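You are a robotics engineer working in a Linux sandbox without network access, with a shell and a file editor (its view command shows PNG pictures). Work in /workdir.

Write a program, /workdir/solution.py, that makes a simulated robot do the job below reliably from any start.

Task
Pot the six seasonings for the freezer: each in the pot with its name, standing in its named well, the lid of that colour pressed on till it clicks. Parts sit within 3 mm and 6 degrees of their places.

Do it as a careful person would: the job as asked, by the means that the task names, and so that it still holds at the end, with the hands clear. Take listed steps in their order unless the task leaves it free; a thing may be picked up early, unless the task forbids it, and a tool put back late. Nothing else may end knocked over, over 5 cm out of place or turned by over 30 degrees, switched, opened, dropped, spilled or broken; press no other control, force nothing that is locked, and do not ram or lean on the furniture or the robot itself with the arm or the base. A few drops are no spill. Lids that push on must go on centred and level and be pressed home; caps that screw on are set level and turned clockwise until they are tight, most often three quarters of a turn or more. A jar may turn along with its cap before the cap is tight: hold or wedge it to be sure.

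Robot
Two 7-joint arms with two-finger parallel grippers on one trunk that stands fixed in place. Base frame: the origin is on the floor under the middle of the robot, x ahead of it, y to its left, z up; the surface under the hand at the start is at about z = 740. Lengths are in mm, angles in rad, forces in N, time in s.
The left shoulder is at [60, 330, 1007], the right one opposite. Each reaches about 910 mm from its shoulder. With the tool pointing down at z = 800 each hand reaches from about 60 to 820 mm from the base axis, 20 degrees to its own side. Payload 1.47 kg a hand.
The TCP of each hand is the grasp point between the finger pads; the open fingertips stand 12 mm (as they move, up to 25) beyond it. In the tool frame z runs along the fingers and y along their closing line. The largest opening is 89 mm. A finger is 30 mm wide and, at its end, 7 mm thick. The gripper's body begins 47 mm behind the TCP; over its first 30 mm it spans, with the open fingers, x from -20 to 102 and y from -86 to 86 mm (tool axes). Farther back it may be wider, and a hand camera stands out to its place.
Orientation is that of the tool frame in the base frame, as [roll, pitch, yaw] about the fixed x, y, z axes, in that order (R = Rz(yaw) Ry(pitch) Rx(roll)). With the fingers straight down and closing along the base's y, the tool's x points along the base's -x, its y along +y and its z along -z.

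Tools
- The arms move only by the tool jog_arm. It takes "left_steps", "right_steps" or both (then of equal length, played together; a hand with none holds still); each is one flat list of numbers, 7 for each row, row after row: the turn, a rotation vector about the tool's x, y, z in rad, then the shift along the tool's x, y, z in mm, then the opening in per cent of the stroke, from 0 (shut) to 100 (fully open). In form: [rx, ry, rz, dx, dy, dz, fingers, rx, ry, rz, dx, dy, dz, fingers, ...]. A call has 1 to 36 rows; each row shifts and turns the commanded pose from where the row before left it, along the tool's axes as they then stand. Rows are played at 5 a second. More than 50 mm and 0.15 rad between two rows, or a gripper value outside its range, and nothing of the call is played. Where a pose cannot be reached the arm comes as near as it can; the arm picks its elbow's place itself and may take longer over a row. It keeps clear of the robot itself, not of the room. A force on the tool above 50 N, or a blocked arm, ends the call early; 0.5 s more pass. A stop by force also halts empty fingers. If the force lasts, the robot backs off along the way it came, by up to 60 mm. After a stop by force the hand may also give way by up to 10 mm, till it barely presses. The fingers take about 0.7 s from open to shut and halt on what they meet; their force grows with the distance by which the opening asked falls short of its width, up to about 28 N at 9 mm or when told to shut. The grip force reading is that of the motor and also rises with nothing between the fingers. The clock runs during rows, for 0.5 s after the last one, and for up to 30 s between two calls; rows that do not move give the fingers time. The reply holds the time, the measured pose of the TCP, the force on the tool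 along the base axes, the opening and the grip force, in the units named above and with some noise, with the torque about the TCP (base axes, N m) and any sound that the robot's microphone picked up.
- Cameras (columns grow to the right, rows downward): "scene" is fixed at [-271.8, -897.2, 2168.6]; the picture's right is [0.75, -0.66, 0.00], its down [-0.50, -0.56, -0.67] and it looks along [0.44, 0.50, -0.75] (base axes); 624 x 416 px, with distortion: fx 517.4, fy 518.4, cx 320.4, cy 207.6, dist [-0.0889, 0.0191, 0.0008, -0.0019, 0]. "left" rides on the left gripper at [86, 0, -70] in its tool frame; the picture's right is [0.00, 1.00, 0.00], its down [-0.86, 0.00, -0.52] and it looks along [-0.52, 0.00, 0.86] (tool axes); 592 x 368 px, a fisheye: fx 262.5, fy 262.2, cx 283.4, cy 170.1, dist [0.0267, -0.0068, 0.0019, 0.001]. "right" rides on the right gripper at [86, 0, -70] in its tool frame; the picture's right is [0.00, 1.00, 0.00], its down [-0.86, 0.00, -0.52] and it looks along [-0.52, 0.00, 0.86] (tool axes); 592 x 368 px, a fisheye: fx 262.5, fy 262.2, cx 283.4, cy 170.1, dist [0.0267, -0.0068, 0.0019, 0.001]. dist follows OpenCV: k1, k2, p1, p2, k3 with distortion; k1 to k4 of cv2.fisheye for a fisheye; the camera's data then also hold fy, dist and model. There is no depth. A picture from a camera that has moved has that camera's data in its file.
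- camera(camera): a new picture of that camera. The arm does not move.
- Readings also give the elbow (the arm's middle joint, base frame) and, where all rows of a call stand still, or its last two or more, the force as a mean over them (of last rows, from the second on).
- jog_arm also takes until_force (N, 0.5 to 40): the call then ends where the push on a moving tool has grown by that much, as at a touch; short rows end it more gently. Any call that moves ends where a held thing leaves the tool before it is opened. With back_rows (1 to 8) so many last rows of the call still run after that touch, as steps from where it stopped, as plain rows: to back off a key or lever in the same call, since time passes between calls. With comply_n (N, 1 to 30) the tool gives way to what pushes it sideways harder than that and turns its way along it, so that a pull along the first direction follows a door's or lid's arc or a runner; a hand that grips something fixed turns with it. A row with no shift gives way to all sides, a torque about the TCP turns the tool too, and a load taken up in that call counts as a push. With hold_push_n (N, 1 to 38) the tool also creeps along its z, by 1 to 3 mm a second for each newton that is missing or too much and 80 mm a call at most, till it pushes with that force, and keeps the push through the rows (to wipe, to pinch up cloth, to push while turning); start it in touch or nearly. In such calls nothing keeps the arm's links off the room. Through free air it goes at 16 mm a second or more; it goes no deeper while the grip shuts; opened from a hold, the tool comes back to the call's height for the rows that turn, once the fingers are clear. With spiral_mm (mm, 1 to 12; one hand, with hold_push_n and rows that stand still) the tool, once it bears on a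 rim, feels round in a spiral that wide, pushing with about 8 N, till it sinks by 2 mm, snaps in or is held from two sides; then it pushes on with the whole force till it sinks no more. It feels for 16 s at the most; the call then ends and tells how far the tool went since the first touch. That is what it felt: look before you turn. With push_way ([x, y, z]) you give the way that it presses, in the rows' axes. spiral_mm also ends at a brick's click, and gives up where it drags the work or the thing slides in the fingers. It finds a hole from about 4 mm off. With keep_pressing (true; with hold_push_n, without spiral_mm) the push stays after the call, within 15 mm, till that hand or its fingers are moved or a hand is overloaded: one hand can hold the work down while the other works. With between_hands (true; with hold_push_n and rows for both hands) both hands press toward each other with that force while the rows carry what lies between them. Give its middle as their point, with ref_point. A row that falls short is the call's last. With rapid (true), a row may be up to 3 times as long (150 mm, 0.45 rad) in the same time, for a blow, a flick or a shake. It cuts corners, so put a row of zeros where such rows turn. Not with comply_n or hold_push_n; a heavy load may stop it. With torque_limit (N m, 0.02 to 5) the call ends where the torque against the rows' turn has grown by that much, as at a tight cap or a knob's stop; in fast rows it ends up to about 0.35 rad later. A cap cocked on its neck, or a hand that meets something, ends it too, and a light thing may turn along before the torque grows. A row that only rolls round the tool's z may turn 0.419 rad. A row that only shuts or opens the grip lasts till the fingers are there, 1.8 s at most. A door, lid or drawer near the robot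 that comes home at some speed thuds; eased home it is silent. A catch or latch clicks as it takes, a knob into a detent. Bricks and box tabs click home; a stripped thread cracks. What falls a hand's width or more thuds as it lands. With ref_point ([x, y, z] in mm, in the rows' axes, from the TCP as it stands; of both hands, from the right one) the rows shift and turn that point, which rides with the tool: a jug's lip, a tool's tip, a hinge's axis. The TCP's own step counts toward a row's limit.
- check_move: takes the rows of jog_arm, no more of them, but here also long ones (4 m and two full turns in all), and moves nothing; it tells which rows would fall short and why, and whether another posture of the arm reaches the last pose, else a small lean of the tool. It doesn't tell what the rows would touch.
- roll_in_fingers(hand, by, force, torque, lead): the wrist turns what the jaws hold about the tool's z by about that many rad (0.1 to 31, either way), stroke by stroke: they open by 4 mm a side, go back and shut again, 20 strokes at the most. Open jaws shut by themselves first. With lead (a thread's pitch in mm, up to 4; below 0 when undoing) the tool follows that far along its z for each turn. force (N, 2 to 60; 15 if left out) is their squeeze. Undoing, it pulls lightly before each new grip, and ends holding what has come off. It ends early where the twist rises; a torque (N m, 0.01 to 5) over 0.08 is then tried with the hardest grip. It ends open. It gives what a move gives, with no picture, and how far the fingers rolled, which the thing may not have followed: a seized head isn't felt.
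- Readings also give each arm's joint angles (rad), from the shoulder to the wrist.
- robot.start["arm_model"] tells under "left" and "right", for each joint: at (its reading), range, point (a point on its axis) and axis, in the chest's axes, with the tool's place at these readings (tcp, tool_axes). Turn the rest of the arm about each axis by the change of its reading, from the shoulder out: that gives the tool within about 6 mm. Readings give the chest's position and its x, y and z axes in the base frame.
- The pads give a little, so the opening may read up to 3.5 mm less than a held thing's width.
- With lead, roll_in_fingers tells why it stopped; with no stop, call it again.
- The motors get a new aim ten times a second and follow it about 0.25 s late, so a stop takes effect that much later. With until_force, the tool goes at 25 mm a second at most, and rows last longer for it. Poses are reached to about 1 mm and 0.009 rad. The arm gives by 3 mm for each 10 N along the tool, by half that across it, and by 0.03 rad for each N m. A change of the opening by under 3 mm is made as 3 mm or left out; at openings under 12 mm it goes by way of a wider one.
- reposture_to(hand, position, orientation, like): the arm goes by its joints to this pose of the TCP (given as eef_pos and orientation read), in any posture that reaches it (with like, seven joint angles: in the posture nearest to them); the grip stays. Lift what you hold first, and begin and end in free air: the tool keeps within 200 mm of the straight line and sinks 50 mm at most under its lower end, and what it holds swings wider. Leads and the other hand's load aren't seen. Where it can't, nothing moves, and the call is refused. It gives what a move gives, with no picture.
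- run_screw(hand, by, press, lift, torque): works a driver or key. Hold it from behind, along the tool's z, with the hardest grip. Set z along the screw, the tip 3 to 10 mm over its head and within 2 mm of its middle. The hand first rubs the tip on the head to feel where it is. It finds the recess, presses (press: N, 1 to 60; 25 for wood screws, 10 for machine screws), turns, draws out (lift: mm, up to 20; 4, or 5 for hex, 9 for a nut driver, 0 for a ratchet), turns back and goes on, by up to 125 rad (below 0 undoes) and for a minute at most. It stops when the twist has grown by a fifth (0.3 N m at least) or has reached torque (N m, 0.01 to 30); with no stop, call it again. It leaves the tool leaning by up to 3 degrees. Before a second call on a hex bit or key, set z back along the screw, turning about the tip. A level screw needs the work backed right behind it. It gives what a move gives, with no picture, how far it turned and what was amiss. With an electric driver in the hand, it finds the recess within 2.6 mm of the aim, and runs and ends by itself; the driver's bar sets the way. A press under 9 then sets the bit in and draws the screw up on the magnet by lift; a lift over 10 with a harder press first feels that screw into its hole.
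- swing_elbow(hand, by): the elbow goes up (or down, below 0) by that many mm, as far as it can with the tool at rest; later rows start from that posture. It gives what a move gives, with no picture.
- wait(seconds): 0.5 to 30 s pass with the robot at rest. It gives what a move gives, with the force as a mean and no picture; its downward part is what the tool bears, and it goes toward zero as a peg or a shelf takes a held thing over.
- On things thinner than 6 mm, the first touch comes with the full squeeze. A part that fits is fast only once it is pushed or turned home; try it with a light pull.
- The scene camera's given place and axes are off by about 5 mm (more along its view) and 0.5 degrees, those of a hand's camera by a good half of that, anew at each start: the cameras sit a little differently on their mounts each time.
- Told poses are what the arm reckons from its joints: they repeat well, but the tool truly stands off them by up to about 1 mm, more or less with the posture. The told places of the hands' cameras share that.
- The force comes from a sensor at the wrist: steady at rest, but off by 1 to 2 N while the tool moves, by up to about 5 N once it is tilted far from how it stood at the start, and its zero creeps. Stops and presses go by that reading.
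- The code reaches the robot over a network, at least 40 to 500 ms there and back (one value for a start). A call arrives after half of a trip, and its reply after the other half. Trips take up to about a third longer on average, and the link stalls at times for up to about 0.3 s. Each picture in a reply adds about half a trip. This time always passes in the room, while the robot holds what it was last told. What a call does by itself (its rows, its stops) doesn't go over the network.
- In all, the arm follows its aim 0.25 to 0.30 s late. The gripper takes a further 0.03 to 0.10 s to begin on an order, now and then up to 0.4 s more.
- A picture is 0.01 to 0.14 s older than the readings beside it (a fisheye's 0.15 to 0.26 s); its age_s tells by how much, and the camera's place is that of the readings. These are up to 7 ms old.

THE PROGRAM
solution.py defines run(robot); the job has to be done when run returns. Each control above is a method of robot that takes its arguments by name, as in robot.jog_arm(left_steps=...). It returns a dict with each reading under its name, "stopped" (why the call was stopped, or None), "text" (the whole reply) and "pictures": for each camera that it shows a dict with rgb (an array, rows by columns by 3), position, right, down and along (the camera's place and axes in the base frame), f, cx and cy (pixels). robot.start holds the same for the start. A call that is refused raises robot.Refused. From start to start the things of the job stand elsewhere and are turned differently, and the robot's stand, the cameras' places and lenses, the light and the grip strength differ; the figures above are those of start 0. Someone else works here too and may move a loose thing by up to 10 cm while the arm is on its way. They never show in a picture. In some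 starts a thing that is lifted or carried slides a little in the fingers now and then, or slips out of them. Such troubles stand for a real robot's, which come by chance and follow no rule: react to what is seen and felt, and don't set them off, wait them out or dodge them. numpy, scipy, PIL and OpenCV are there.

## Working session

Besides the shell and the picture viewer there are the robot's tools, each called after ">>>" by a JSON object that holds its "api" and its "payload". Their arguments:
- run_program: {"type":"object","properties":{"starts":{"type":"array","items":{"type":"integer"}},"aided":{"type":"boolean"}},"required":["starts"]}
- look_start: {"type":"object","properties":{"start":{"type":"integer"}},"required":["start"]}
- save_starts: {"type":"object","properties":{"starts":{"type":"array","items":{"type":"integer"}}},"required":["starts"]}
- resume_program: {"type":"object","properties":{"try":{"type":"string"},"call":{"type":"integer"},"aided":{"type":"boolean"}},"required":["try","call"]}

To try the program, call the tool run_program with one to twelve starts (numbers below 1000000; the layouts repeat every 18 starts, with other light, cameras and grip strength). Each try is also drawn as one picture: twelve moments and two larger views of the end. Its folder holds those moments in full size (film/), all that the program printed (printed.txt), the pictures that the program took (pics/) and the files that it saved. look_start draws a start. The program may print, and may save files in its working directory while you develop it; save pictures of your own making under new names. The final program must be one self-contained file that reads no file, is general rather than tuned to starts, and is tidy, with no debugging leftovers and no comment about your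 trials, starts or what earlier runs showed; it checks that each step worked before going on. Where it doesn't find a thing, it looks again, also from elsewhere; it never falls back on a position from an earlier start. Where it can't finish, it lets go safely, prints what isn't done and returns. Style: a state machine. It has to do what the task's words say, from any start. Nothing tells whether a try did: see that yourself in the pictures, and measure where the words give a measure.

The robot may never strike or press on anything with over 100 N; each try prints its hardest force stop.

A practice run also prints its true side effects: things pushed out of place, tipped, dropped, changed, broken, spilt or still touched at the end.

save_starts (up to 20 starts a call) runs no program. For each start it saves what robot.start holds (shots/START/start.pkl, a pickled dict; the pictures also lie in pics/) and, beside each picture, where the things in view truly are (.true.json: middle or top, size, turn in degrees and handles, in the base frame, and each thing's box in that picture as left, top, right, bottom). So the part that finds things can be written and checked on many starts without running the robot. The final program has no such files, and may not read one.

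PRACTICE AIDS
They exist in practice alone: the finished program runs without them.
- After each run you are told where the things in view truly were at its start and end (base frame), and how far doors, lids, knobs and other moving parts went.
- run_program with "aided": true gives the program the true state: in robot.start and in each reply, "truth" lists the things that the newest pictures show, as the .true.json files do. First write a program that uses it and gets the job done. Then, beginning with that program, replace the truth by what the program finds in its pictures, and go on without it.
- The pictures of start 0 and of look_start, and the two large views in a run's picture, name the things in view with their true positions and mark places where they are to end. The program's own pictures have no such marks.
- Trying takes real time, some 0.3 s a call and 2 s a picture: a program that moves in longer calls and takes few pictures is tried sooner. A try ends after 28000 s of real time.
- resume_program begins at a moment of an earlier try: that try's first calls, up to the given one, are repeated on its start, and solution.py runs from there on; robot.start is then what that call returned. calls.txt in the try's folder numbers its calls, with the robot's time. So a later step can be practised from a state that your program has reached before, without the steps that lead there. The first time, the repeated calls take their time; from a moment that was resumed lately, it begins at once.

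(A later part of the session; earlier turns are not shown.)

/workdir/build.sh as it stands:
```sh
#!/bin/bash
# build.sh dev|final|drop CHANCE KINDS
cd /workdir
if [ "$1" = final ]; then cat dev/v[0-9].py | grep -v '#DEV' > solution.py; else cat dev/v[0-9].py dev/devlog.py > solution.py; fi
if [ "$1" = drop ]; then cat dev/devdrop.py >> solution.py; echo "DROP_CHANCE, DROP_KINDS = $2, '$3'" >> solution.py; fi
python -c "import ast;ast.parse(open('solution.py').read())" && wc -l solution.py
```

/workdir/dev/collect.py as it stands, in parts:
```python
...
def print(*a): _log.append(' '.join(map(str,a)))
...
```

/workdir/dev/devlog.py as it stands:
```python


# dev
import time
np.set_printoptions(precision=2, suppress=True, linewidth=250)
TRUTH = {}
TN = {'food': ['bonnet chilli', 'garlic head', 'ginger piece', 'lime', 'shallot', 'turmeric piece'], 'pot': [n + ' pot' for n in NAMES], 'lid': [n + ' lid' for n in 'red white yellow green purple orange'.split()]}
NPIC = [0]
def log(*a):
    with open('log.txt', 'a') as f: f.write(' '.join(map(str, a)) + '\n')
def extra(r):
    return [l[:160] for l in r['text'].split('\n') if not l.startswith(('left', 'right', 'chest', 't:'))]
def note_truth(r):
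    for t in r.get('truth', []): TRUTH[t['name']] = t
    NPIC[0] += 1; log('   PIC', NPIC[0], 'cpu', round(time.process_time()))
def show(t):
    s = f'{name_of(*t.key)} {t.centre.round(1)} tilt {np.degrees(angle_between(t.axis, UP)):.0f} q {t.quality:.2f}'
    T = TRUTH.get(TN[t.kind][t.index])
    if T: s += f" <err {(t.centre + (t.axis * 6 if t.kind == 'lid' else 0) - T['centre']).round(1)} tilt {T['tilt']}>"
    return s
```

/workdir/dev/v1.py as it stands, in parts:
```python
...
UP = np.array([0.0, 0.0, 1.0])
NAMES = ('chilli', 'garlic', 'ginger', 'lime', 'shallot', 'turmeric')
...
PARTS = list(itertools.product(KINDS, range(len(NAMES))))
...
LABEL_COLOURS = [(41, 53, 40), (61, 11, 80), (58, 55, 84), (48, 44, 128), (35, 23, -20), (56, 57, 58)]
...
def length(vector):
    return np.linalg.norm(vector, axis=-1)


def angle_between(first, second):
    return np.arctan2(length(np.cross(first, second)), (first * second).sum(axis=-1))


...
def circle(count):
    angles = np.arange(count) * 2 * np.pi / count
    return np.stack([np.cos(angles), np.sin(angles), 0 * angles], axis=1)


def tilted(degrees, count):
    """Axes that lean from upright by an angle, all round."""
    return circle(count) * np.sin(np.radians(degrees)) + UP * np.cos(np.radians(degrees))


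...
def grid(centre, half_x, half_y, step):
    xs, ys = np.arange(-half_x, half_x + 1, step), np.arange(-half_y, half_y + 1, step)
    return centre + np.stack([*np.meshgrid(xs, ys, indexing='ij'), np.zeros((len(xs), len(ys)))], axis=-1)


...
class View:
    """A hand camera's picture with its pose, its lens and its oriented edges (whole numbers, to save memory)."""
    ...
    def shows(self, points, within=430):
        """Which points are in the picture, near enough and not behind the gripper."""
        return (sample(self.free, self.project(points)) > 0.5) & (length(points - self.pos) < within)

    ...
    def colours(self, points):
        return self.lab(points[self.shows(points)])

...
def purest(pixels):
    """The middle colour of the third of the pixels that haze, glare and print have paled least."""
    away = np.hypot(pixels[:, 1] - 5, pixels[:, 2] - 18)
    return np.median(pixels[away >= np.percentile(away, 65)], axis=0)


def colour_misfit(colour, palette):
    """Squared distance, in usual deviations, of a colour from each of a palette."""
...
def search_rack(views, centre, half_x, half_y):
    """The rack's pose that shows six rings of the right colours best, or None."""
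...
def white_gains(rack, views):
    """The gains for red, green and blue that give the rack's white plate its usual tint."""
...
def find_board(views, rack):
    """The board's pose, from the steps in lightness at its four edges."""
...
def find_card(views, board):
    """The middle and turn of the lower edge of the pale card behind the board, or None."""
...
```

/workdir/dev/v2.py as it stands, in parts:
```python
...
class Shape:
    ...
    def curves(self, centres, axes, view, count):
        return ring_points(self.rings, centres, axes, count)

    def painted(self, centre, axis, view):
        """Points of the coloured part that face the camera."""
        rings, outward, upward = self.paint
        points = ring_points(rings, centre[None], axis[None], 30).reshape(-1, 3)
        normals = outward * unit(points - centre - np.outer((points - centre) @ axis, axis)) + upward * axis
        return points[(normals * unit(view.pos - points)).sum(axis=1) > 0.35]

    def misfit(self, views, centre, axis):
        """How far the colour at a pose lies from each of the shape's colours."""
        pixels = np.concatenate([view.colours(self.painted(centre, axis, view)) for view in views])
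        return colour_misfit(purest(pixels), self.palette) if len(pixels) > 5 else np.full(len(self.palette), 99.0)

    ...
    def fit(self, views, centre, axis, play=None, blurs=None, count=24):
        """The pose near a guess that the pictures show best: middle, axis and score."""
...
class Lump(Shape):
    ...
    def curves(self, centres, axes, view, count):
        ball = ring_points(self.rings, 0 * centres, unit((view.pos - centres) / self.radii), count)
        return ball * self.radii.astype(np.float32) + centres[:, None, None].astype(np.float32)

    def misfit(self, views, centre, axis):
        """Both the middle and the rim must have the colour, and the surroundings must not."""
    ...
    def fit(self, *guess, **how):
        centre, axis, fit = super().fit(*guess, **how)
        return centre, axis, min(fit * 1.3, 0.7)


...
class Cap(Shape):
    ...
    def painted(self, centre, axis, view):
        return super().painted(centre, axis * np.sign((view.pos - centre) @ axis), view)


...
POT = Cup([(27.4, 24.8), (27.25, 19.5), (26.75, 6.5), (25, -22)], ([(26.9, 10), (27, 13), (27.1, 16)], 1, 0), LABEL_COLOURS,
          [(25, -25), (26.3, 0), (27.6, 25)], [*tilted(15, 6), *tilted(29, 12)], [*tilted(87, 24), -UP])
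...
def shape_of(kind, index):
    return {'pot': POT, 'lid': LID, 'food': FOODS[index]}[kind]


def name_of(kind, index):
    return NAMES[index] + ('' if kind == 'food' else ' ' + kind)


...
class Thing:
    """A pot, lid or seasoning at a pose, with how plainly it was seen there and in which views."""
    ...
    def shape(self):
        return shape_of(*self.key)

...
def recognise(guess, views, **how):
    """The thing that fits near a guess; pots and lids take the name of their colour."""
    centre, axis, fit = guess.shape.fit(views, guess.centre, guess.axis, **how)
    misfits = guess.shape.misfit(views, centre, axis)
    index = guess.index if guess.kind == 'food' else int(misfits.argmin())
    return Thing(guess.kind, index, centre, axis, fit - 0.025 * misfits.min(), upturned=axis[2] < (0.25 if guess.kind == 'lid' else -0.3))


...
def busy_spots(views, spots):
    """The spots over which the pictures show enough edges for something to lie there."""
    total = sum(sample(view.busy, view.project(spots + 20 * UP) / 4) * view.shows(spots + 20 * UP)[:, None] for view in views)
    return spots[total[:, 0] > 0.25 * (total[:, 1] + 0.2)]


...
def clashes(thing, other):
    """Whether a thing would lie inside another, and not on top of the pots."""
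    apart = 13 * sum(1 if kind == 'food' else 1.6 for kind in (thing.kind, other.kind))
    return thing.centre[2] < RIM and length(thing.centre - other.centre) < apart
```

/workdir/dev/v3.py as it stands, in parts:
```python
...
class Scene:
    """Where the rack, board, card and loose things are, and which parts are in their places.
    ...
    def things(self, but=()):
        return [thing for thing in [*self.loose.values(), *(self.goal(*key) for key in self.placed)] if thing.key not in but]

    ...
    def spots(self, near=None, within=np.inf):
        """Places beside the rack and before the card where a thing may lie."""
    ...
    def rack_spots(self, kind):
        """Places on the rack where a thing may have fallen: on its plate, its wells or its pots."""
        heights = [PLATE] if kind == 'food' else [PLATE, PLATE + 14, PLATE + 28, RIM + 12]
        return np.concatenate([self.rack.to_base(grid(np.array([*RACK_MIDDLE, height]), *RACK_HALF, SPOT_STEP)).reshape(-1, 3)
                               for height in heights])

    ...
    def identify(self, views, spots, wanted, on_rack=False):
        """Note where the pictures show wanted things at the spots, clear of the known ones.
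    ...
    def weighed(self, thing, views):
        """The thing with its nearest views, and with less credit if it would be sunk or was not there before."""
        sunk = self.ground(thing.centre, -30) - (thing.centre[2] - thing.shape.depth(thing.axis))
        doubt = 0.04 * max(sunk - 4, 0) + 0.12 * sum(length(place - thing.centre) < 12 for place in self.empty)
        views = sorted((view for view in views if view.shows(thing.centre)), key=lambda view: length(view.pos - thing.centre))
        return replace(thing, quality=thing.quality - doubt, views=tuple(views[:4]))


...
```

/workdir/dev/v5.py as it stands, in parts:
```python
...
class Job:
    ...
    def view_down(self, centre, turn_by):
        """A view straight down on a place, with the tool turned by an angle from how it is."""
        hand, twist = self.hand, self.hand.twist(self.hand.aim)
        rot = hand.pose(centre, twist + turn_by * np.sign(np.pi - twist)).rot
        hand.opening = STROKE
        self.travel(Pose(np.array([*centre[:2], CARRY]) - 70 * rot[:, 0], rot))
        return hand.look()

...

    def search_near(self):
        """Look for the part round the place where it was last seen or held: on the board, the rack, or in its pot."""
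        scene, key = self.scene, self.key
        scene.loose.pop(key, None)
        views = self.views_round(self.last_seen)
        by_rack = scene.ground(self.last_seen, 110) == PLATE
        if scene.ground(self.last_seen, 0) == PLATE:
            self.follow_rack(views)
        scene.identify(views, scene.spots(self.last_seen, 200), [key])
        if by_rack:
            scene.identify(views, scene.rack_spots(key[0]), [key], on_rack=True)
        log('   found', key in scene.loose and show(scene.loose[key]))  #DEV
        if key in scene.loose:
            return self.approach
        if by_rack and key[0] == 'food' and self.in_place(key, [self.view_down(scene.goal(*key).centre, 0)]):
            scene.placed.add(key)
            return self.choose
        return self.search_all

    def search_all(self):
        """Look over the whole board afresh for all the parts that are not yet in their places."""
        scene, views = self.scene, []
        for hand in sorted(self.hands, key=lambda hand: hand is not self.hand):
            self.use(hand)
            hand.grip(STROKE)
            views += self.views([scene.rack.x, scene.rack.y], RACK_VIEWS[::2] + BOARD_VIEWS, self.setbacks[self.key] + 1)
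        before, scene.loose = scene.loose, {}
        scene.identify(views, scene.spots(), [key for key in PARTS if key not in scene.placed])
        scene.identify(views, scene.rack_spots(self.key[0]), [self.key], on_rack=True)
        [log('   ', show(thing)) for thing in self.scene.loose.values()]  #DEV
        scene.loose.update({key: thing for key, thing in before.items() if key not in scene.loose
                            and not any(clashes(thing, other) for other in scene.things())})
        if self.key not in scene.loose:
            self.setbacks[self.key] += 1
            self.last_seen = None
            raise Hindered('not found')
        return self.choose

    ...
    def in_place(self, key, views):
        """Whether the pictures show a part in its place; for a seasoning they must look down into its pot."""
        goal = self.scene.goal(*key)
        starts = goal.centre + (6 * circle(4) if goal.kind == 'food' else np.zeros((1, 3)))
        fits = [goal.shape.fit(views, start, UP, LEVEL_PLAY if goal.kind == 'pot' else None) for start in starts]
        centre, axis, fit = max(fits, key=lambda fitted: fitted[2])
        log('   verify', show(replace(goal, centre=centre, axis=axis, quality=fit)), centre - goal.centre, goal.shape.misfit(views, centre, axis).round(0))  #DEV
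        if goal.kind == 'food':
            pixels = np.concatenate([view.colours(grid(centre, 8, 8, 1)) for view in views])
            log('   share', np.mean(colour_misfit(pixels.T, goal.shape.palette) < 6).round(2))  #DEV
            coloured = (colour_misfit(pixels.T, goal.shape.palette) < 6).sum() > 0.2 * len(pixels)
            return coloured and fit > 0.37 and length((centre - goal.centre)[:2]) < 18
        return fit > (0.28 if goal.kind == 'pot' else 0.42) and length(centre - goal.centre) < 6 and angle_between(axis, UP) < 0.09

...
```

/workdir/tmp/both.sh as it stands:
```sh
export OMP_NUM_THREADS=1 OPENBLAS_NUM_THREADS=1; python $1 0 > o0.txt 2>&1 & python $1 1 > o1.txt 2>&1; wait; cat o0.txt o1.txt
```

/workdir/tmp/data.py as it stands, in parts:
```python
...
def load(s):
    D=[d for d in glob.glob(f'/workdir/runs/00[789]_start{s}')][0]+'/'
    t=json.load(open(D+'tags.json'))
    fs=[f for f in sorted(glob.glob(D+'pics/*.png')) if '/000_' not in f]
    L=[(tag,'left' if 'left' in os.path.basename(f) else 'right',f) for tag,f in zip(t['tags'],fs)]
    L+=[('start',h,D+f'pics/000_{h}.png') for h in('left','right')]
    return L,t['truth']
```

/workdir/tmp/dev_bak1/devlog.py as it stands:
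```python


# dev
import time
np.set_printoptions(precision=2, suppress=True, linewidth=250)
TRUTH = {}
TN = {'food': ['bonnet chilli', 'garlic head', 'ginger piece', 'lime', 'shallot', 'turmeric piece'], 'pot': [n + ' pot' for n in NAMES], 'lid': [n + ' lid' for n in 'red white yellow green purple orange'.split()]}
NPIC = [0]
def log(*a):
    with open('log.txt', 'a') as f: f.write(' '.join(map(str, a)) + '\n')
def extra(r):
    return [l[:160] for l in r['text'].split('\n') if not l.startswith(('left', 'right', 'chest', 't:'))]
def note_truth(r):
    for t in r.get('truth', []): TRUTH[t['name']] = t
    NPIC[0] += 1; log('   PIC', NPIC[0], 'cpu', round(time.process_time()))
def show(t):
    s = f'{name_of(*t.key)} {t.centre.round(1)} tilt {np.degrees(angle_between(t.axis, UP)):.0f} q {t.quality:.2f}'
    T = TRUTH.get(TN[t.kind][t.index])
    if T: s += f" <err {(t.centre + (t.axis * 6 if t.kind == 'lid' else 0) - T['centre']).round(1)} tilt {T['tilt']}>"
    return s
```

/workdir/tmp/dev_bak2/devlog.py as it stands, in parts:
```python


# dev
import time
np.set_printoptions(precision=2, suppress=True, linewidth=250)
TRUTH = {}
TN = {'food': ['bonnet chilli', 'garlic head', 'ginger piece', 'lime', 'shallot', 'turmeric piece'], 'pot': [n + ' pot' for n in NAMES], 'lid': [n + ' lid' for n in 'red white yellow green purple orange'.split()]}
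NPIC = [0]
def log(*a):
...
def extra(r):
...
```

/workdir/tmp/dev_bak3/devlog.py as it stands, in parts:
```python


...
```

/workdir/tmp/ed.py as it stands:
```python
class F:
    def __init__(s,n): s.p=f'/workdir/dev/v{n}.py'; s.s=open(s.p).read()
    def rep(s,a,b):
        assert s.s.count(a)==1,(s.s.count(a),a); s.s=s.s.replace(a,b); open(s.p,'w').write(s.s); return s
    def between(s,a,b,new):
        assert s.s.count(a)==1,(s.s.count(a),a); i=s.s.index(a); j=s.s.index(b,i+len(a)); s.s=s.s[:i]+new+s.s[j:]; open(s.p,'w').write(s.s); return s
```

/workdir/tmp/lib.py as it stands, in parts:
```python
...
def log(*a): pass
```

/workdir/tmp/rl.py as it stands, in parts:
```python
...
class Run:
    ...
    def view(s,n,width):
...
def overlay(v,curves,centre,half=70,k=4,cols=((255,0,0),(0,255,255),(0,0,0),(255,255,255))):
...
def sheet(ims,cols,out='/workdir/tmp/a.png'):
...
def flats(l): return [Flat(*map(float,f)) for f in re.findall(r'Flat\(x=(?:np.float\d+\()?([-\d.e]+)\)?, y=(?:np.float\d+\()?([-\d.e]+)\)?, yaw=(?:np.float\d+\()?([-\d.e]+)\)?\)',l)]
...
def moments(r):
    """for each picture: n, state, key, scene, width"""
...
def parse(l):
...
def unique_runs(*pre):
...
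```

```bash
cd /workdir/tmp && cat o0.txt o1.txt | grep -E "=|NO|CARD|Error"; cat o0.txt o1.txt | wc -l
```

```text
start56 garlic pot=0.43 turmeric=0.33
start50 NO garlic pot
start44  CARD (872, -234) was None
start42 lime pot=0.42 turmeric=0.44
start38 turmeric=0.43
start36 garlic pot=0.37
start34 garlic pot=0.42
start27  CARD (689, -163) was None
start25 lime pot=0.33
start23 turmeric=0.39
start49 NO shallot pot
start47 garlic pot=0.37
start43 lime pot=0.42
start41 turmeric=0.41
start33 shallot pot=0.36
_start2 turmeric=0.43
start24 lime pot=0.42 turmeric=0.43
start20 garlic pot=0.42 turmeric=0.37
start15 NO shallot pot
47
```

```bash
cd /workdir/tmp && for x in "021_start50 garlic" "021_start49 shallot" "$(ls ../runs | grep start15 | tail -1) shallot"; do set -- $x; echo $1; grep -nE "^    $2 pot|^search_all" ../runs/$1/log.txt | cut -c1-100|head -3; done; cat > q7.py <<'E'
from rl import *
np.set_printoptions(precision=1,suppress=True,linewidth=200)
def show(t): return f'{name_of(*t.key)} {t.centre.round(1)} ax {t.axis.round(2)*100} q {t.quality:.2f}'
ims=[]
for name,key,c in (('021_start50',('pot',1),(354,399,773)),('021_start49',('pot',4),(525,475,771))):
    c=np.array(c,float); r=Run(name); vs=[r.view(n,88.7) for n in range(1,19)]; f=flats([l for l in r.log if l.startswith('   scene')][0])+[None]; sc=Scene(*f[:3])
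    best=max((recognise(Thing('pot',0,c,a),vs) for a in [UP,*tilted(20,8)]),key=lambda t:t.quality); print(name,'best',show(best),POT.misfit(vs,best.centre,best.axis))
    sp=busy_spots(vs,sc.spots()); print(' nearest busy spot',length((sp-c)[:,:2]).min())
    _d=detect
    def detect(kind,index,views,spots,tries,any_way):
        f=_d(kind,index,views,spots,tries,any_way)
        if kind=='pot': print('  ',any_way,tries,[show(t) for t in f if t.quality<0.5 or length(t.centre-c)<40])
        return f
    import lib; lib.detect=detect
    sc.identify(vs,sc.spots(),PARTS); lib.detect=detect=_d
    near=sorted([v for v in vs if v.shows(c)],key=lambda v:length(v.pos-c))[:4]
    ims+=[overlay(v,[POT.curves(best.centre[None],best.axis[None],v,24)],c,half=55,k=2) for v in near]
sheet(ims,4)
E
python q7.py | cut -c1-600
```

```text
021_start50
64:search_all garlic pot
116:    garlic pot [353.9 399.4 773. ] tilt 29 q 0.37
021_start49
62:    shallot pot [525.6 475.  772.3] tilt 17 q 0.42
016_start15
63:    shallot pot [305.2 523.1 772.2] tilt 20 q 0.37 <err [0.2 0.1 0.2] tilt 20>
021_start50 best garlic pot [354.7 398.4 773.9] ax [-51.  -3.  86.] q 0.21 [56.5  9.9 51.1 44.3 30.7 53.7]
 nearest busy spot 2.2760476918275976
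   False 14 ['garlic pot [354.7 398.4 774. ] ax [-51.  -3.  86.] q 0.21', 'garlic pot [346.6 402.8 766.3] ax [ -4. -11.  99.] q 0.13', 'garlic pot [346.3 400.8 771. ] ax [ -1. -10.  99.] q 0.10', 'garlic pot [346.6 402.2 770.1] ax [  1. -11.  99.] q 0.09', 'ginger pot [ 616.1 -281.2  773.2] ax [47.  3. 88.] q -0.06']
   True 4 ['garlic pot [354.7 398.4 774. ] ax [-51.  -3.  86.] q 0.21', 'garlic pot [346.6 402.8 766.3] ax [ -4. -11.  99.] q 0.13', 'ginger pot [392.1 177.4 779.2] ax [-100.   -1.    3.] q 0.01', 'garlic pot [346.7 402.  770.3] ax [  1. -11.  99.] q 0.10']
021_start49 best shallot pot [525.6 474.9 772.4] ax [-1. 29. 96.] q 0.34 [ 93.1 115.8 113.3 120.5  13.4 102.6]
 nearest busy spot 1.2194022124619615
   False 14 ['garlic pot [661.6 380.  779.2] ax [ -2.  -0. 100.] q 0.47', 'garlic pot [661.7 380.1 779. ] ax [ -2.  -1. 100.] q 0.40', 'garlic pot [668.9 380.9 777.8] ax [-43.  -8.  90.] q 0.37', 'shallot pot [528.4 487.8 776. ] ax [-12. -49.  86.] q 0.36', 'shallot pot [525.6 474.8 772.6] ax [-1. 29. 96.] q 0.31', 'shallot pot [526.2 484.7 769.5] ax [  4. -28.  96.] q 0.31', 'garlic pot [661.7 380.1 779. ] ax [ -2.  -0. 100.] q 0.41']
   True 6 ['ginger pot [389.6 233.8 765.1] ax [-100.   -1.    5.] q 0.03', 'garlic pot [661.6 380.  779.2] ax [ -2.  -0. 100.] q 0.47', 'ginger pot [390.4 227.4 777.5] ax [-100.   -1.    5.] q 0.05', 'ginger pot [390.5 236.8 779. ] ax [-100.    0.    5.] q 0.00', 'garlic pot [661.7 380.1 779. ] ax [ -2.  -1. 100.] q 0.40', 'garlic pot [668.9 380.9 777.8] ax [-43.  -8.  90.] q 0.37']
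```

View /workdir/tmp/a.png

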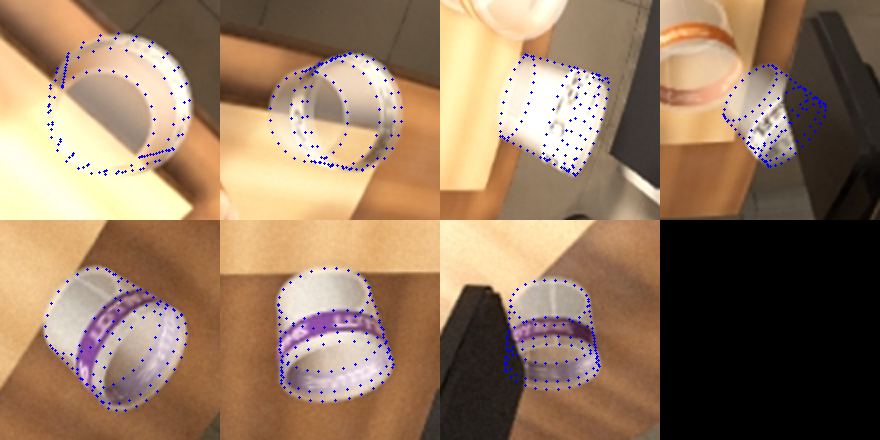

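```bash
cd /workdir/tmp && cat > wb5.py <<'E'
from rl import *
out=[]
for name in list(unique_runs('016','017','018','019','020','021'))[int(sys.argv[1])::2]:
    r=Run(name); vs=[r.view(n,88.7) for n in range(1,19)]; done=set()
    for l in r.log:
        if l.startswith('    ') and ' pot [' in l:
            key,c,tilt,q=parse(l)
            if key in done: continue
            done.add(key); v=[x for x in vs if x.shows(c)]
            t=max((recognise(Thing('pot',0,c,a),v) for a in ([UP] if tilt<8 else tilted(tilt,6))),key=lambda t:t.quality+0.025*POT.misfit(v,t.centre,t.axis).min())
            px=np.concatenate([x.colours(POT.painted(t.centre,t.axis,x)) for x in v])
            out.append((name,key,tilt,t.quality+0.025*POT.misfit(v,t.centre,t.axis).min(),px))
pickle.dump(out,open(f'lab{sys.argv[1]}.pkl','wb'))
E
time bash both.sh wb5.py | tail -3; cat > wb6.py <<'E'
from rl import *
np.set_printoptions(precision=0,suppress=True,linewidth=200)
D=pickle.load(open('lab0.pkl','rb'))+pickle.load(open('lab1.pkl','rb'))
def lch(c): return np.stack([c[:,0],np.hypot(c[:,1],c[:,2]),np.degrees(np.arctan2(c[:,2],c[:,1]))],1)
for i in range(6):
    d=[x for x in D if x[1][1]==i]; c=np.array([purest(x[4]) for x in d]); m=np.array([colour_misfit(x,LABEL_COLOURS) for x in c]); own=m[:,i]; oth=np.delete(m,i,1).min(1); L=lch(c)
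    print(NAMES[i],len(d),'min',L.min(0),'max',L.max(0),'fitmin %.2f'%min(x[3] for x in d),'margin %.0f'%(oth-own).min(),'worst',[(L[k].round().astype(int).tolist(),int(own[k])) for k in np.argsort(-own)[:4]])
E
python wb6.py
```

```text
chilli 47 min [30. 43. 36.] max [52. 77. 42.] fitmin 0.53 margin 8 worst [([48, 77, 38], 5), ([40, 64, 40], 1), ([42, 62, 36], 1), ([39, 62, 39], 1)]
garlic 47 min [41.  0.  0.] max [98. 23. 96.] fitmin 0.42 margin 11 worst [([98, 0, 0], 9), ([97, 1, 96], 8), ([98, 2, 74], 8), ([92, 5, 80], 5)]
ginger 47 min [41. 45. 76.] max [75. 65. 88.] fitmin 0.50 margin 9 worst [([55, 53, 76], 1), ([75, 64, 88], 1), ([41, 45, 81], 1), ([74, 65, 86], 1)]
lime 47 min [ 36.  36. 125.] max [ 73.  70. 139.] fitmin 0.39 margin 26 worst [([61, 57, 139], 5), ([73, 70, 132], 4), ([62, 54, 138], 4), ([61, 56, 137], 4)]
shallot 47 min [ 25.  17. -39.] max [ 61.  44. -12.] fitmin 0.55 margin 20 worst [([46, 44, -39], 16), ([35, 39, -38], 12), ([33, 36, -38], 10), ([38, 37, -38], 9)]
turmeric 47 min [44. 48. 56.] max [69. 68. 63.] fitmin 0.52 margin 7 worst [([68, 66, 63], 1), ([69, 62, 61], 1), ([67, 56, 62], 1), ([61, 68, 58], 0)]
real	1m21.609s
user	2m39.292s
sys	0m0.762s
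```

```bash
cd /workdir/tmp && cat > e7.py <<'E'
from ed import F
F(1).rep('''LID_COLOURS =''','''SUNLIT_LABEL_COLOURS = [(44, 66, 39), (90, 4, 85), (70, 63, 86), (62, 57, 136), (39, 38, -38), (64, 64, 60)]
LID_COLOURS =''')
F(2).rep('''        """How far the colour at a pose lies from each of the shape's colours."""
        pixels = np.concatenate([view.colours(self.painted(centre, axis, view)) for view in views])
        return colour_misfit(purest(pixels), self.palette) if len(pixels) > 5 else np.full(len(self.palette), 99.0)
''','''        """How far the colour at a pose lies from the nearest shade of each name."""
        pixels = np.concatenate([view.colours(self.painted(centre, axis, view)) for view in views])
        if len(pixels) < 6:
            return np.full(len(NAMES), 99.0)
        return colour_misfit(purest(pixels), self.palette).reshape(-1, len(NAMES)).min(axis=0)
''').rep('''1, 0), LABEL_COLOURS,
          [(25, -25), (26.3, 0), (27.6, 25)], [*tilted(15, 6), *tilted(29, 12)], [*tilted(87, 24), -UP])''','''1, 0),
          LABEL_COLOURS + SUNLIT_LABEL_COLOURS, [(25, -25), (26.3, 0), (27.6, 25)],
          [*tilted(15, 6), *tilted(29, 12)], [*tilted(87, 24), -UP])''').rep('''def detect(kind, index, views, spots, tries, any_way):
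    """Things of a kind that the pictures show at any of the spots."""''','''def detect(kind, index, views, spots, stances, tries):
    """Things of a kind that the pictures show at any of the spots, in any of the stances."""''').rep("shape.usual + shape.fallen * any_way)","stances)")
F(3).rep("def identify(self, views, spots, wanted, on_rack=False):","def identify(self, views, spots, wanted, on_rack=False, faintest=0.3):").rep("((0.5, False), (0.3, True))","((0.5, False), (faintest, True))").rep('''                found = [self.weighed(thing, views) for thing in detect(kind, index, covered, spots, 2 + 2 * len(missing), any_way)]
''','''                shape = shape_of(kind, index)
                found = [self.weighed(thing, views) for stances in (shape.usual, shape.fallen * any_way) if stances
                         for thing in detect(kind, index, covered, spots, stances, 2 + 2 * len(missing))]
''')
F(5).rep('''        scene.identify(views, scene.rack_spots(self.key[0]), [self.key], on_rack=True)
        [log''','''        scene.identify(views, scene.rack_spots(self.key[0]), [self.key], on_rack=True)
        scene.identify(views, scene.spots(), [self.key], faintest=max(0.26 - 0.02 * self.setbacks[self.key], 0.18))
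        [log''').rep("or thing.views and seen.key != thing.key:","or thing.views and (seen.key != thing.key or seen.quality < 0.2):")
E
python e7.py; sed -i 's/SUNLIT_LABEL/CLEAR_LABEL/g' ../dev/v1.py ../dev/v2.py; cat > t_surv.py <<'E'
from rl import *
import time
names=[a for a in sys.argv[2:]] or list(unique_runs('016','017','018','019','020','021','022','023','024'))
for name in names[int(sys.argv[1])::2]:
    r=Run(name); vs=[r.view(n,88.7) for n in range(1,19)]; l=[l for l in r.log if l.startswith('   scene')][0]; f=flats(l)+[None]; t0=time.time()
    board=find_board(vs,f[0]); card=find_card(vs,board); sc=Scene(f[0],board,card); sc.identify(vs,sc.spots(),PARTS)
    was={}
    for l in r.log:
        if l.startswith('    ') and ' tilt ' in l: k,c,t,q=parse(l); was.setdefault(k,(c,t))
    dc=''.join(f' MOVED {name_of(*k)} {sc.loose[k].centre.round()} was {c.round()}' for k,(c,t) in was.items() if k in sc.loose and (length(sc.loose[k].centre-c)>5 or abs(np.degrees(angle_between(sc.loose[k].axis,UP))-t)>8))
    print(name[-7:],f'{time.time()-t0:.0f}s',' '.join(f'{name_of(*k)}={sc.loose[k].quality:.2f}' if k in sc.loose else f'NO {name_of(*k)}' for k in PARTS if k not in sc.loose or sc.loose[k].quality<0.42)+dc+' NOCARD'*(not card),flush=True)
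E
export OMP_NUM_THREADS=1 OPENBLAS_NUM_THREADS=1; (python t_surv.py 0 > o0.txt 2>&1 & python t_surv.py 1 > o1.txt 2>&1; wait); cat o0.txt o1.txt | grep -E "=|NO|MOVED|Error"
```

```text
start56 23s turmeric=0.33
start34 28s garlic pot=0.42
start25 19s lime pot=0.39
start23 17s turmeric=0.39
start41 17s turmeric=0.41
start20 22s turmeric=0.37
```

```bash
cd /workdir/tmp && cat > e8.py <<'E'
from ed import F
F(5).rep('''        if by_rack and key[0] == 'food' and self.in_place(key, [self.view_down(scene.goal(*key).centre, 0)]):
            scene.placed.add(key)
            return self.choose
        return self.search_all
''','''        return self.choose if by_rack and self.found_in_pot() else self.search_all
''').between('''        scene.identify(views, scene.rack_spots(self.key[0]), [self.key], on_rack=True)
''','''        if self.key not in scene.loose:
            self.setbacks''','''        scene.identify(views, scene.rack_spots(self.key[0]), [self.key], on_rack=True)
        [log('   ', show(thing)) for thing in self.scene.loose.values()]  #DEV
        scene.loose.update({key: thing for key, thing in before.items() if key not in scene.loose
                            and not any(clashes(thing, other) for other in scene.things())})
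        if self.key in scene.loose or self.found_in_pot():
            return self.choose
        scene.identify(views, scene.spots(), [self.key], faintest=max(0.26 - 0.02 * self.setbacks[self.key], 0.18))
        log('   faint', self.key in scene.loose and show(scene.loose[self.key]))  #DEV
''').rep('''    def search_near(self):''','''    def found_in_pot(self):
        """Whether the missing part is a seasoning that turns out to lie in its pot."""
        key = self.key
        if key[0] == 'food' and self.in_place(key, [self.view_down(self.scene.goal(*key).centre, 0.4 * (self.setbacks[key] % 3))]):
            self.scene.placed.add(key)
        return key in self.scene.placed

    def search_near(self):''').rep("coloured = (colour_misfit(pixels.T, goal.shape.palette) < 6).sum() > 0.2 * len(pixels)","coloured = (colour_misfit(pixels.T, goal.shape.palette) < min(7 + self.setbacks[key], 12)).sum() > 0.2 * len(pixels)")
E
python e8.py; cat > t_ver5.py <<'E'
# food verification: true cases, and empty pots seen in the same pictures from near above
from rl import *
out=[]
def test(sc,key,v):
    goal=sc.goal(*key); fits=[goal.shape.fit([v],s,UP) for s in goal.centre+6*circle(4)]; c,a,fit=max(fits,key=lambda f:f[2])
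    px=v.colours(grid(c,8,8,1)); m=colour_misfit(px.T,goal.shape.palette)
    return fit,(np.percentile(m,20) if len(px) else 99),length((c-goal.centre)[:2])
for name in list(unique_runs('018','020','021'))[int(sys.argv[1])::2]:
    r=Run(name)
    for n,st,key,sc,w in moments(r):
        if st=='verify' and key[0]=='food': out.append((True,key[1],name,*test(sc,key,r.view(n,88.7))))
        elif st=='verify':
            v=r.view(n,w)
            for i in range(6):
                if key[0]=='pot' and (('pot',i) in sc.placed or key==('pot',i)) and length((v.pos-sc.goal('food',i).centre)[:2])<45 and v.shows(sc.goal('food',i).centre): out.append((False,i,name,*test(sc,('food',i),v)))
pickle.dump(out,open(f'ver{sys.argv[1]}.pkl','wb'))
E
bash both.sh t_ver5.py | tail -3; python - <<'E'
import pickle
D=pickle.load(open('/workdir/tmp/ver0.pkl','rb'))+pickle.load(open('/workdir/tmp/ver1.pkl','rb'))
for i in range(6):
    t=[d for d in D if d[0] and d[1]==i]; f=[d for d in D if not d[0] and d[1]==i]
    print(i,len(t),'true fit',sorted(round(d[3],2) for d in t)[:3],'col',sorted(round(float(d[4]),1) for d in t)[-2:],'off %.0f'%max(d[5] for d in t),'| empty',len(f),sorted(((round(d[3],2),round(float(d[4]))) for d in f),reverse=True)[:5])
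E
```

```text
0 30 true fit [0.7, 0.7, 0.7] col [0.9, 1.5] off 9 | empty 2 [(0.32, 44), (0.31, 44)]
1 31 true fit [0.44, 0.45, 0.5] col [3.1, 3.6] off 8 | empty 0 []
2 31 true fit [0.43, 0.48, 0.48] col [2.1, 2.7] off 16 | empty 4 [(0.3, 17), (0.29, 15), (0.26, 15), (0.26, 12)]
3 30 true fit [0.63, 0.7, 0.7] col [1.2, 1.9] off 7 | empty 4 [(0.34, 33), (0.33, 40), (0.3, 34), (0.3, 33)]
4 30 true fit [0.7, 0.7, 0.7] col [1.5, 1.7] off 8 | empty 2 [(0.33, 33), (0.3, 21)]
5 31 true fit [0.47, 0.47, 0.49] col [1.5, 2.0] off 14 | empty 2 [(0.27, 43), (0.27, 40)]
```

```bash
cd /workdir/tmp && python - <<'E'
from ed import F
F(5).rep("length((centre - goal.centre)[:2]) < 18","length((centre - goal.centre)[:2]) < 20")
E
cd .. && ./build.sh dev; ls shots | wc -l; df -h /workdir | tail -1
```

```text
1525 solution.py
18
/dev/vda        252G  4.1G   78G   5% /
```

>>> {"api": "save_starts", "payload": {"starts": [100,101,102,103,104,105,106,107,108,109,110,111,112,113,114,115,116,117,118,119]}}

```text
shots/100: start.pkl, pics/000_scene.true.json, pics/000_right.true.json, pics/000_left.true.json
shots/101: start.pkl, pics/000_scene.true.json, pics/000_right.true.json, pics/000_left.true.json
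shots/102: start.pkl, pics/000_scene.true.json, pics/000_right.true.json, pics/000_left.true.json
shots/103: start.pkl, pics/000_scene.true.json, pics/000_right.true.json, pics/000_left.true.json
shots/104: start.pkl, pics/000_scene.true.json, pics/000_right.true.json, pics/000_left.true.json
shots/105: start.pkl, pics/000_scene.true.json, pics/000_right.true.json, pics/000_left.true.json
shots/106: start.pkl, pics/000_scene.true.json, pics/000_right.true.json, pics/000_left.true.json
shots/107: start.pkl, pics/000_scene.true.json, pics/000_right.true.json, pics/000_left.true.json
shots/108: start.pkl, pics/000_scene.true.json, pics/000_right.true.json, pics/000_left.true.json
shots/109: start.pkl, pics/000_scene.true.json, pics/000_right.true.json, pics/000_left.true.json
shots/110: start.pkl, pics/000_scene.true.json, pics/000_right.true.json, pics/000_left.true.json
shots/111: start.pkl, pics/000_scene.true.json, pics/000_right.true.json, pics/000_left.true.json
shots/112: start.pkl, pics/000_scene.true.json, pics/000_right.true.json, pics/000_left.true.json
shots/113: start.pkl, pics/000_scene.true.json, pics/000_right.true.json, pics/000_left.true.json
shots/114: start.pkl, pics/000_scene.true.json, pics/000_right.true.json, pics/000_left.true.json
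shots/115: start.pkl, pics/000_scene.true.json, pics/000_right.true.json, pics/000_left.true.json
shots/116: start.pkl, pics/000_scene.true.json, pics/000_right.true.json, pics/000_left.true.json
shots/117: start.pkl, pics/000_scene.true.json, pics/000_right.true.json, pics/000_left.true.json
shots/118: start.pkl, pics/000_scene.true.json, pics/000_right.true.json, pics/000_left.true.json
shots/119: start.pkl, pics/000_scene.true.json, pics/000_right.true.json, pics/000_left.true.json
```

>>> {"api": "save_starts", "payload": {"starts": [120,121,122,123,124,125,126,127,128,129,130,131,132,133,134,135,136,137,138,139]}}

```text
shots/120: start.pkl, pics/000_scene.true.json, pics/000_right.true.json, pics/000_left.true.json
shots/121: start.pkl, pics/000_scene.true.json, pics/000_right.true.json, pics/000_left.true.json
shots/122: start.pkl, pics/000_scene.true.json, pics/000_right.true.json, pics/000_left.true.json
shots/123: start.pkl, pics/000_scene.true.json, pics/000_right.true.json, pics/000_left.true.json
shots/124: start.pkl, pics/000_scene.true.json, pics/000_right.true.json, pics/000_left.true.json
shots/125: start.pkl, pics/000_scene.true.json, pics/000_right.true.json, pics/000_left.true.json
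shots/126: start.pkl, pics/000_scene.true.json, pics/000_right.true.json, pics/000_left.true.json
shots/127: start.pkl, pics/000_scene.true.json, pics/000_right.true.json, pics/000_left.true.json
shots/128: start.pkl, pics/000_scene.true.json, pics/000_right.true.json, pics/000_left.true.json
shots/129: start.pkl, pics/000_scene.true.json, pics/000_right.true.json, pics/000_left.true.json
shots/130: start.pkl, pics/000_scene.true.json, pics/000_right.true.json, pics/000_left.true.json
shots/131: start.pkl, pics/000_scene.true.json, pics/000_right.true.json, pics/000_left.true.json
shots/132: start.pkl, pics/000_scene.true.json, pics/000_right.true.json, pics/000_left.true.json
shots/133: start.pkl, pics/000_scene.true.json, pics/000_right.true.json, pics/000_left.true.json
shots/134: start.pkl, pics/000_scene.true.json, pics/000_right.true.json, pics/000_left.true.json
shots/135: start.pkl, pics/000_scene.true.json, pics/000_right.true.json, pics/000_left.true.json
shots/136: start.pkl, pics/000_scene.true.json, pics/000_right.true.json, pics/000_left.true.json
shots/137: start.pkl, pics/000_scene.true.json, pics/000_right.true.json, pics/000_left.true.json
shots/138: start.pkl, pics/000_scene.true.json, pics/000_right.true.json, pics/000_left.true.json
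shots/139: start.pkl, pics/000_scene.true.json, pics/000_right.true.json, pics/000_left.true.json
```

>>> {"api": "save_starts", "payload": {"starts": [140,141,142,143,144,145,146,147,148,149,150,151,152,153,154,155,156,157,158,159]}}

```text
shots/140: start.pkl, pics/000_scene.true.json, pics/000_right.true.json, pics/000_left.true.json
shots/141: start.pkl, pics/000_scene.true.json, pics/000_right.true.json, pics/000_left.true.json
shots/142: start.pkl, pics/000_scene.true.json, pics/000_right.true.json, pics/000_left.true.json
shots/143: start.pkl, pics/000_scene.true.json, pics/000_right.true.json, pics/000_left.true.json
shots/144: start.pkl, pics/000_scene.true.json, pics/000_right.true.json, pics/000_left.true.json
shots/145: start.pkl, pics/000_scene.true.json, pics/000_right.true.json, pics/000_left.true.json
shots/146: start.pkl, pics/000_scene.true.json, pics/000_right.true.json, pics/000_left.true.json
shots/147: start.pkl, pics/000_scene.true.json, pics/000_right.true.json, pics/000_left.true.json
shots/148: start.pkl, pics/000_scene.true.json, pics/000_right.true.json, pics/000_left.true.json
shots/149: start.pkl, pics/000_scene.true.json, pics/000_right.true.json, pics/000_left.true.json
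shots/150: start.pkl, pics/000_scene.true.json, pics/000_right.true.json, pics/000_left.true.json
shots/151: start.pkl, pics/000_scene.true.json, pics/000_right.true.json, pics/000_left.true.json
shots/152: start.pkl, pics/000_scene.true.json, pics/000_right.true.json, pics/000_left.true.json
shots/153: start.pkl, pics/000_scene.true.json, pics/000_right.true.json, pics/000_left.true.json
shots/154: start.pkl, pics/000_scene.true.json, pics/000_right.true.json, pics/000_left.true.json
shots/155: start.pkl, pics/000_scene.true.json, pics/000_right.true.json, pics/000_left.true.json
shots/156: start.pkl, pics/000_scene.true.json, pics/000_right.true.json, pics/000_left.true.json
shots/157: start.pkl, pics/000_scene.true.json, pics/000_right.true.json, pics/000_left.true.json
shots/158: start.pkl, pics/000_scene.true.json, pics/000_right.true.json, pics/000_left.true.json
shots/159: start.pkl, pics/000_scene.true.json, pics/000_right.true.json, pics/000_left.true.json
```

>>> {"api": "save_starts", "payload": {"starts": [160,161,162,163,164,165,166,167,168,169,170,171,172,173,174,175,176,177,178,179]}}

```text
shots/160: start.pkl, pics/000_scene.true.json, pics/000_right.true.json, pics/000_left.true.json
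shots/161: start.pkl, pics/000_scene.true.json, pics/000_right.true.json, pics/000_left.true.json
shots/162: start.pkl, pics/000_scene.true.json, pics/000_right.true.json, pics/000_left.true.json
shots/163: start.pkl, pics/000_scene.true.json, pics/000_right.true.json, pics/000_left.true.json
shots/164: start.pkl, pics/000_scene.true.json, pics/000_right.true.json, pics/000_left.true.json
shots/165: start.pkl, pics/000_scene.true.json, pics/000_right.true.json, pics/000_left.true.json
shots/166: start.pkl, pics/000_scene.true.json, pics/000_right.true.json, pics/000_left.true.json
shots/167: start.pkl, pics/000_scene.true.json, pics/000_right.true.json, pics/000_left.true.json
shots/168: start.pkl, pics/000_scene.true.json, pics/000_right.true.json, pics/000_left.true.json
shots/169: start.pkl, pics/000_scene.true.json, pics/000_right.true.json, pics/000_left.true.json
shots/170: start.pkl, pics/000_scene.true.json, pics/000_right.true.json, pics/000_left.true.json
shots/171: start.pkl, pics/000_scene.true.json, pics/000_right.true.json, pics/000_left.true.json
shots/172: start.pkl, pics/000_scene.true.json, pics/000_right.true.json, pics/000_left.true.json
shots/173: start.pkl, pics/000_scene.true.json, pics/000_right.true.json, pics/000_left.true.json
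shots/174: start.pkl, pics/000_scene.true.json, pics/000_right.true.json, pics/000_left.true.json
shots/175: start.pkl, pics/000_scene.true.json, pics/000_right.true.json, pics/000_left.true.json
shots/176: start.pkl, pics/000_scene.true.json, pics/000_right.true.json, pics/000_left.true.json
shots/177: start.pkl, pics/000_scene.true.json, pics/000_right.true.json, pics/000_left.true.json
shots/178: start.pkl, pics/000_scene.true.json, pics/000_right.true.json, pics/000_left.true.json
shots/179: start.pkl, pics/000_scene.true.json, pics/000_right.true.json, pics/000_left.true.json
```

```bash
cd /workdir/tmp && cat > t_first.py <<'E'
from rl import *
import json
rows=[]
for s in range(100,180)[int(sys.argv[1])::2]:
    S=pickle.load(open(f'/workdir/shots/{s}/start.pkl','rb')); vs=[View(S['pictures'][h],np.zeros(6),88.7) for h in('left','right')]
    rack=search_rack(vs,(480,0),260,320); T=[t for h in('left','right','scene') for t in json.load(open(f'/workdir/shots/{s}/pics/000_{h}.true.json')) if t['name']=='cold rack'][0]
    e=np.hypot(rack.x-T['centre'][0],rack.y-T['centre'][1]) if rack else 999
    st=[]
    for v in vs:
        g=v.rgb[...,1].astype(np.float32); fr=v.free>0; hp=np.abs(g-cv2.medianBlur(g,3))[fr]; gr=np.hypot(*np.gradient(cv2.GaussianBlur(g,(0,0),0.6)))[fr]; gr2=np.hypot(*np.gradient(cv2.GaussianBlur(g,(0,0),2)))[fr]
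        w=1/white_gains(rack,[v]) if rack else np.ones(3)
        st.append([np.median(g[fr]),(v.rgb.min(2)>250)[fr].mean(),np.mean(hp),np.percentile(gr,99)/np.percentile(gr2,99),w[0],w[2]])
    rows.append((s,e,np.array(st)))
pickle.dump(rows,open(f'first{sys.argv[1]}.pkl','wb'))
E
bash both.sh t_first.py | tail -5; python - <<'E'
import pickle,numpy as np
D=pickle.load(open('/workdir/tmp/first0.pkl','rb'))+pickle.load(open('/workdir/tmp/first1.pkl','rb'))
print('rack err',sorted((round(d[1]),d[0]) for d in D)[-4:])
for k,n in enumerate('bright clip noise sharp r b'.split()):
    lo=sorted((round(float(d[2][:,k].min()),2),d[0]) for d in D); hi=sorted((round(float(d[2][:,k].max()),2),d[0]) for d in D); print(n,lo[:3],np.median([d[2][:,k] for d in D]).round(2),hi[-3:])
E
```

```text
Traceback (most recent call last):
  File "/workdir/tmp/t_first.py", line 6, in <module>
    rack=search_rack(vs,(480,0),260,320); T=[t for h in('left','right','scene') for t in json.load(open(f'/workdir/shots/{s}/pics/000_{h}.true.json')) if t['name']=='cold rack'][0]
                                                                                                                                                          ~^^^^^^^^
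TypeError: string indices must be integers, not 'str'Traceback (most recent call last):
  File "<stdin>", line 2, in <module>
FileNotFoundError: [Errno 2] No such file or directory: '/workdir/tmp/first0.pkl'
```

```bash
cd /workdir/tmp && head -c 330 ../shots/100/pics/000_left.true.json | tr -d ' \n'; echo; python - <<'E'
import json
d=json.load(open('/workdir/shots/100/pics/000_left.true.json')); k=[k for k in d if isinstance(d[k],list)][0]
s=open('t_first.py').read().replace(".true.json')) if",f".true.json'))['{k}'] if"); open('t_first.py','w').write(s)
E
bash both.sh t_first.py | tail -3; cat > first_sum.py <<'E'
import pickle,numpy as np
D=pickle.load(open('/workdir/tmp/first0.pkl','rb'))+pickle.load(open('/workdir/tmp/first1.pkl','rb'))
print('rack err',sorted((round(d[1]),d[0]) for d in D)[-4:])
for k,n in enumerate('bright clip noise sharp r b'.split()):
    lo=sorted((round(float(d[2][:,k].min()),2),d[0]) for d in D); hi=sorted((round(float(d[2][:,k].max()),2),d[0]) for d in D); print(n,lo[:3],np.median([d[2][:,k] for d in D]).round(2),hi[-3:])
E
python first_sum.py
```

```text
{"time_s":0.0,"things":[{"name":"coldrack","centre":[540.0,91.0,768.0],"size":[270.0,196.0,32.0],"yaw":-91.0,"tilt":0,"foot_top_z":[752.0,784.0],"box":[135,102,296,207]},{"name":"chillipot","centre":[595.0,349.0,777.0],"size":[56.0,56.0,50.0],"yaw":118.0,"tilt":0,"foot_top_z":[752.0,802
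rack err [(9, 164), (10, 126), (10, 141), (11, 175)]
bright [(95.0, 172), (98.0, 119), (99.0, 140)] 146.5 [(192.0, 175), (214.0, 123), (226.0, 129)]
clip [(0.0, 101), (0.0, 102), (0.0, 103)] 0.0 [(0.09, 134), (0.09, 164), (0.1, 129)]
noise [(0.43, 154), (0.48, 169), (0.5, 153)] 1.07 [(1.91, 106), (1.93, 150), (2.13, 167)]
sharp [(1.57, 154), (1.59, 157), (1.64, 135)] 1.9 [(2.17, 131), (2.18, 102), (2.2, 157)]
r [(0.95, 121), (0.96, 142), (0.97, 143)] 1.0 [(1.0, 178), (1.0, 179), (1.01, 117)]
b [(0.98, 117), (1.0, 100), (1.0, 101)] 1.0 [(1.04, 153), (1.07, 142), (1.07, 159)]
```

```bash
cd /workdir/tmp && sed -i 's/^rows=\[\]/rows=[]; _sh=View.shows; View.shows=lambda s,p,within=430:_sh(s,p,600 if within==330 else within)/' t_first.py && bash both.sh t_first.py | tail -3; python first_sum.py | tail -2
```

```text
r [(0.91, 136), (0.92, 138), (0.93, 101)] 0.99 [(1.08, 150), (1.1, 164), (1.13, 157)]
b [(0.91, 157), (0.93, 104), (0.93, 164)] 1.01 [(1.08, 136), (1.08, 138), (1.08, 155)]
```

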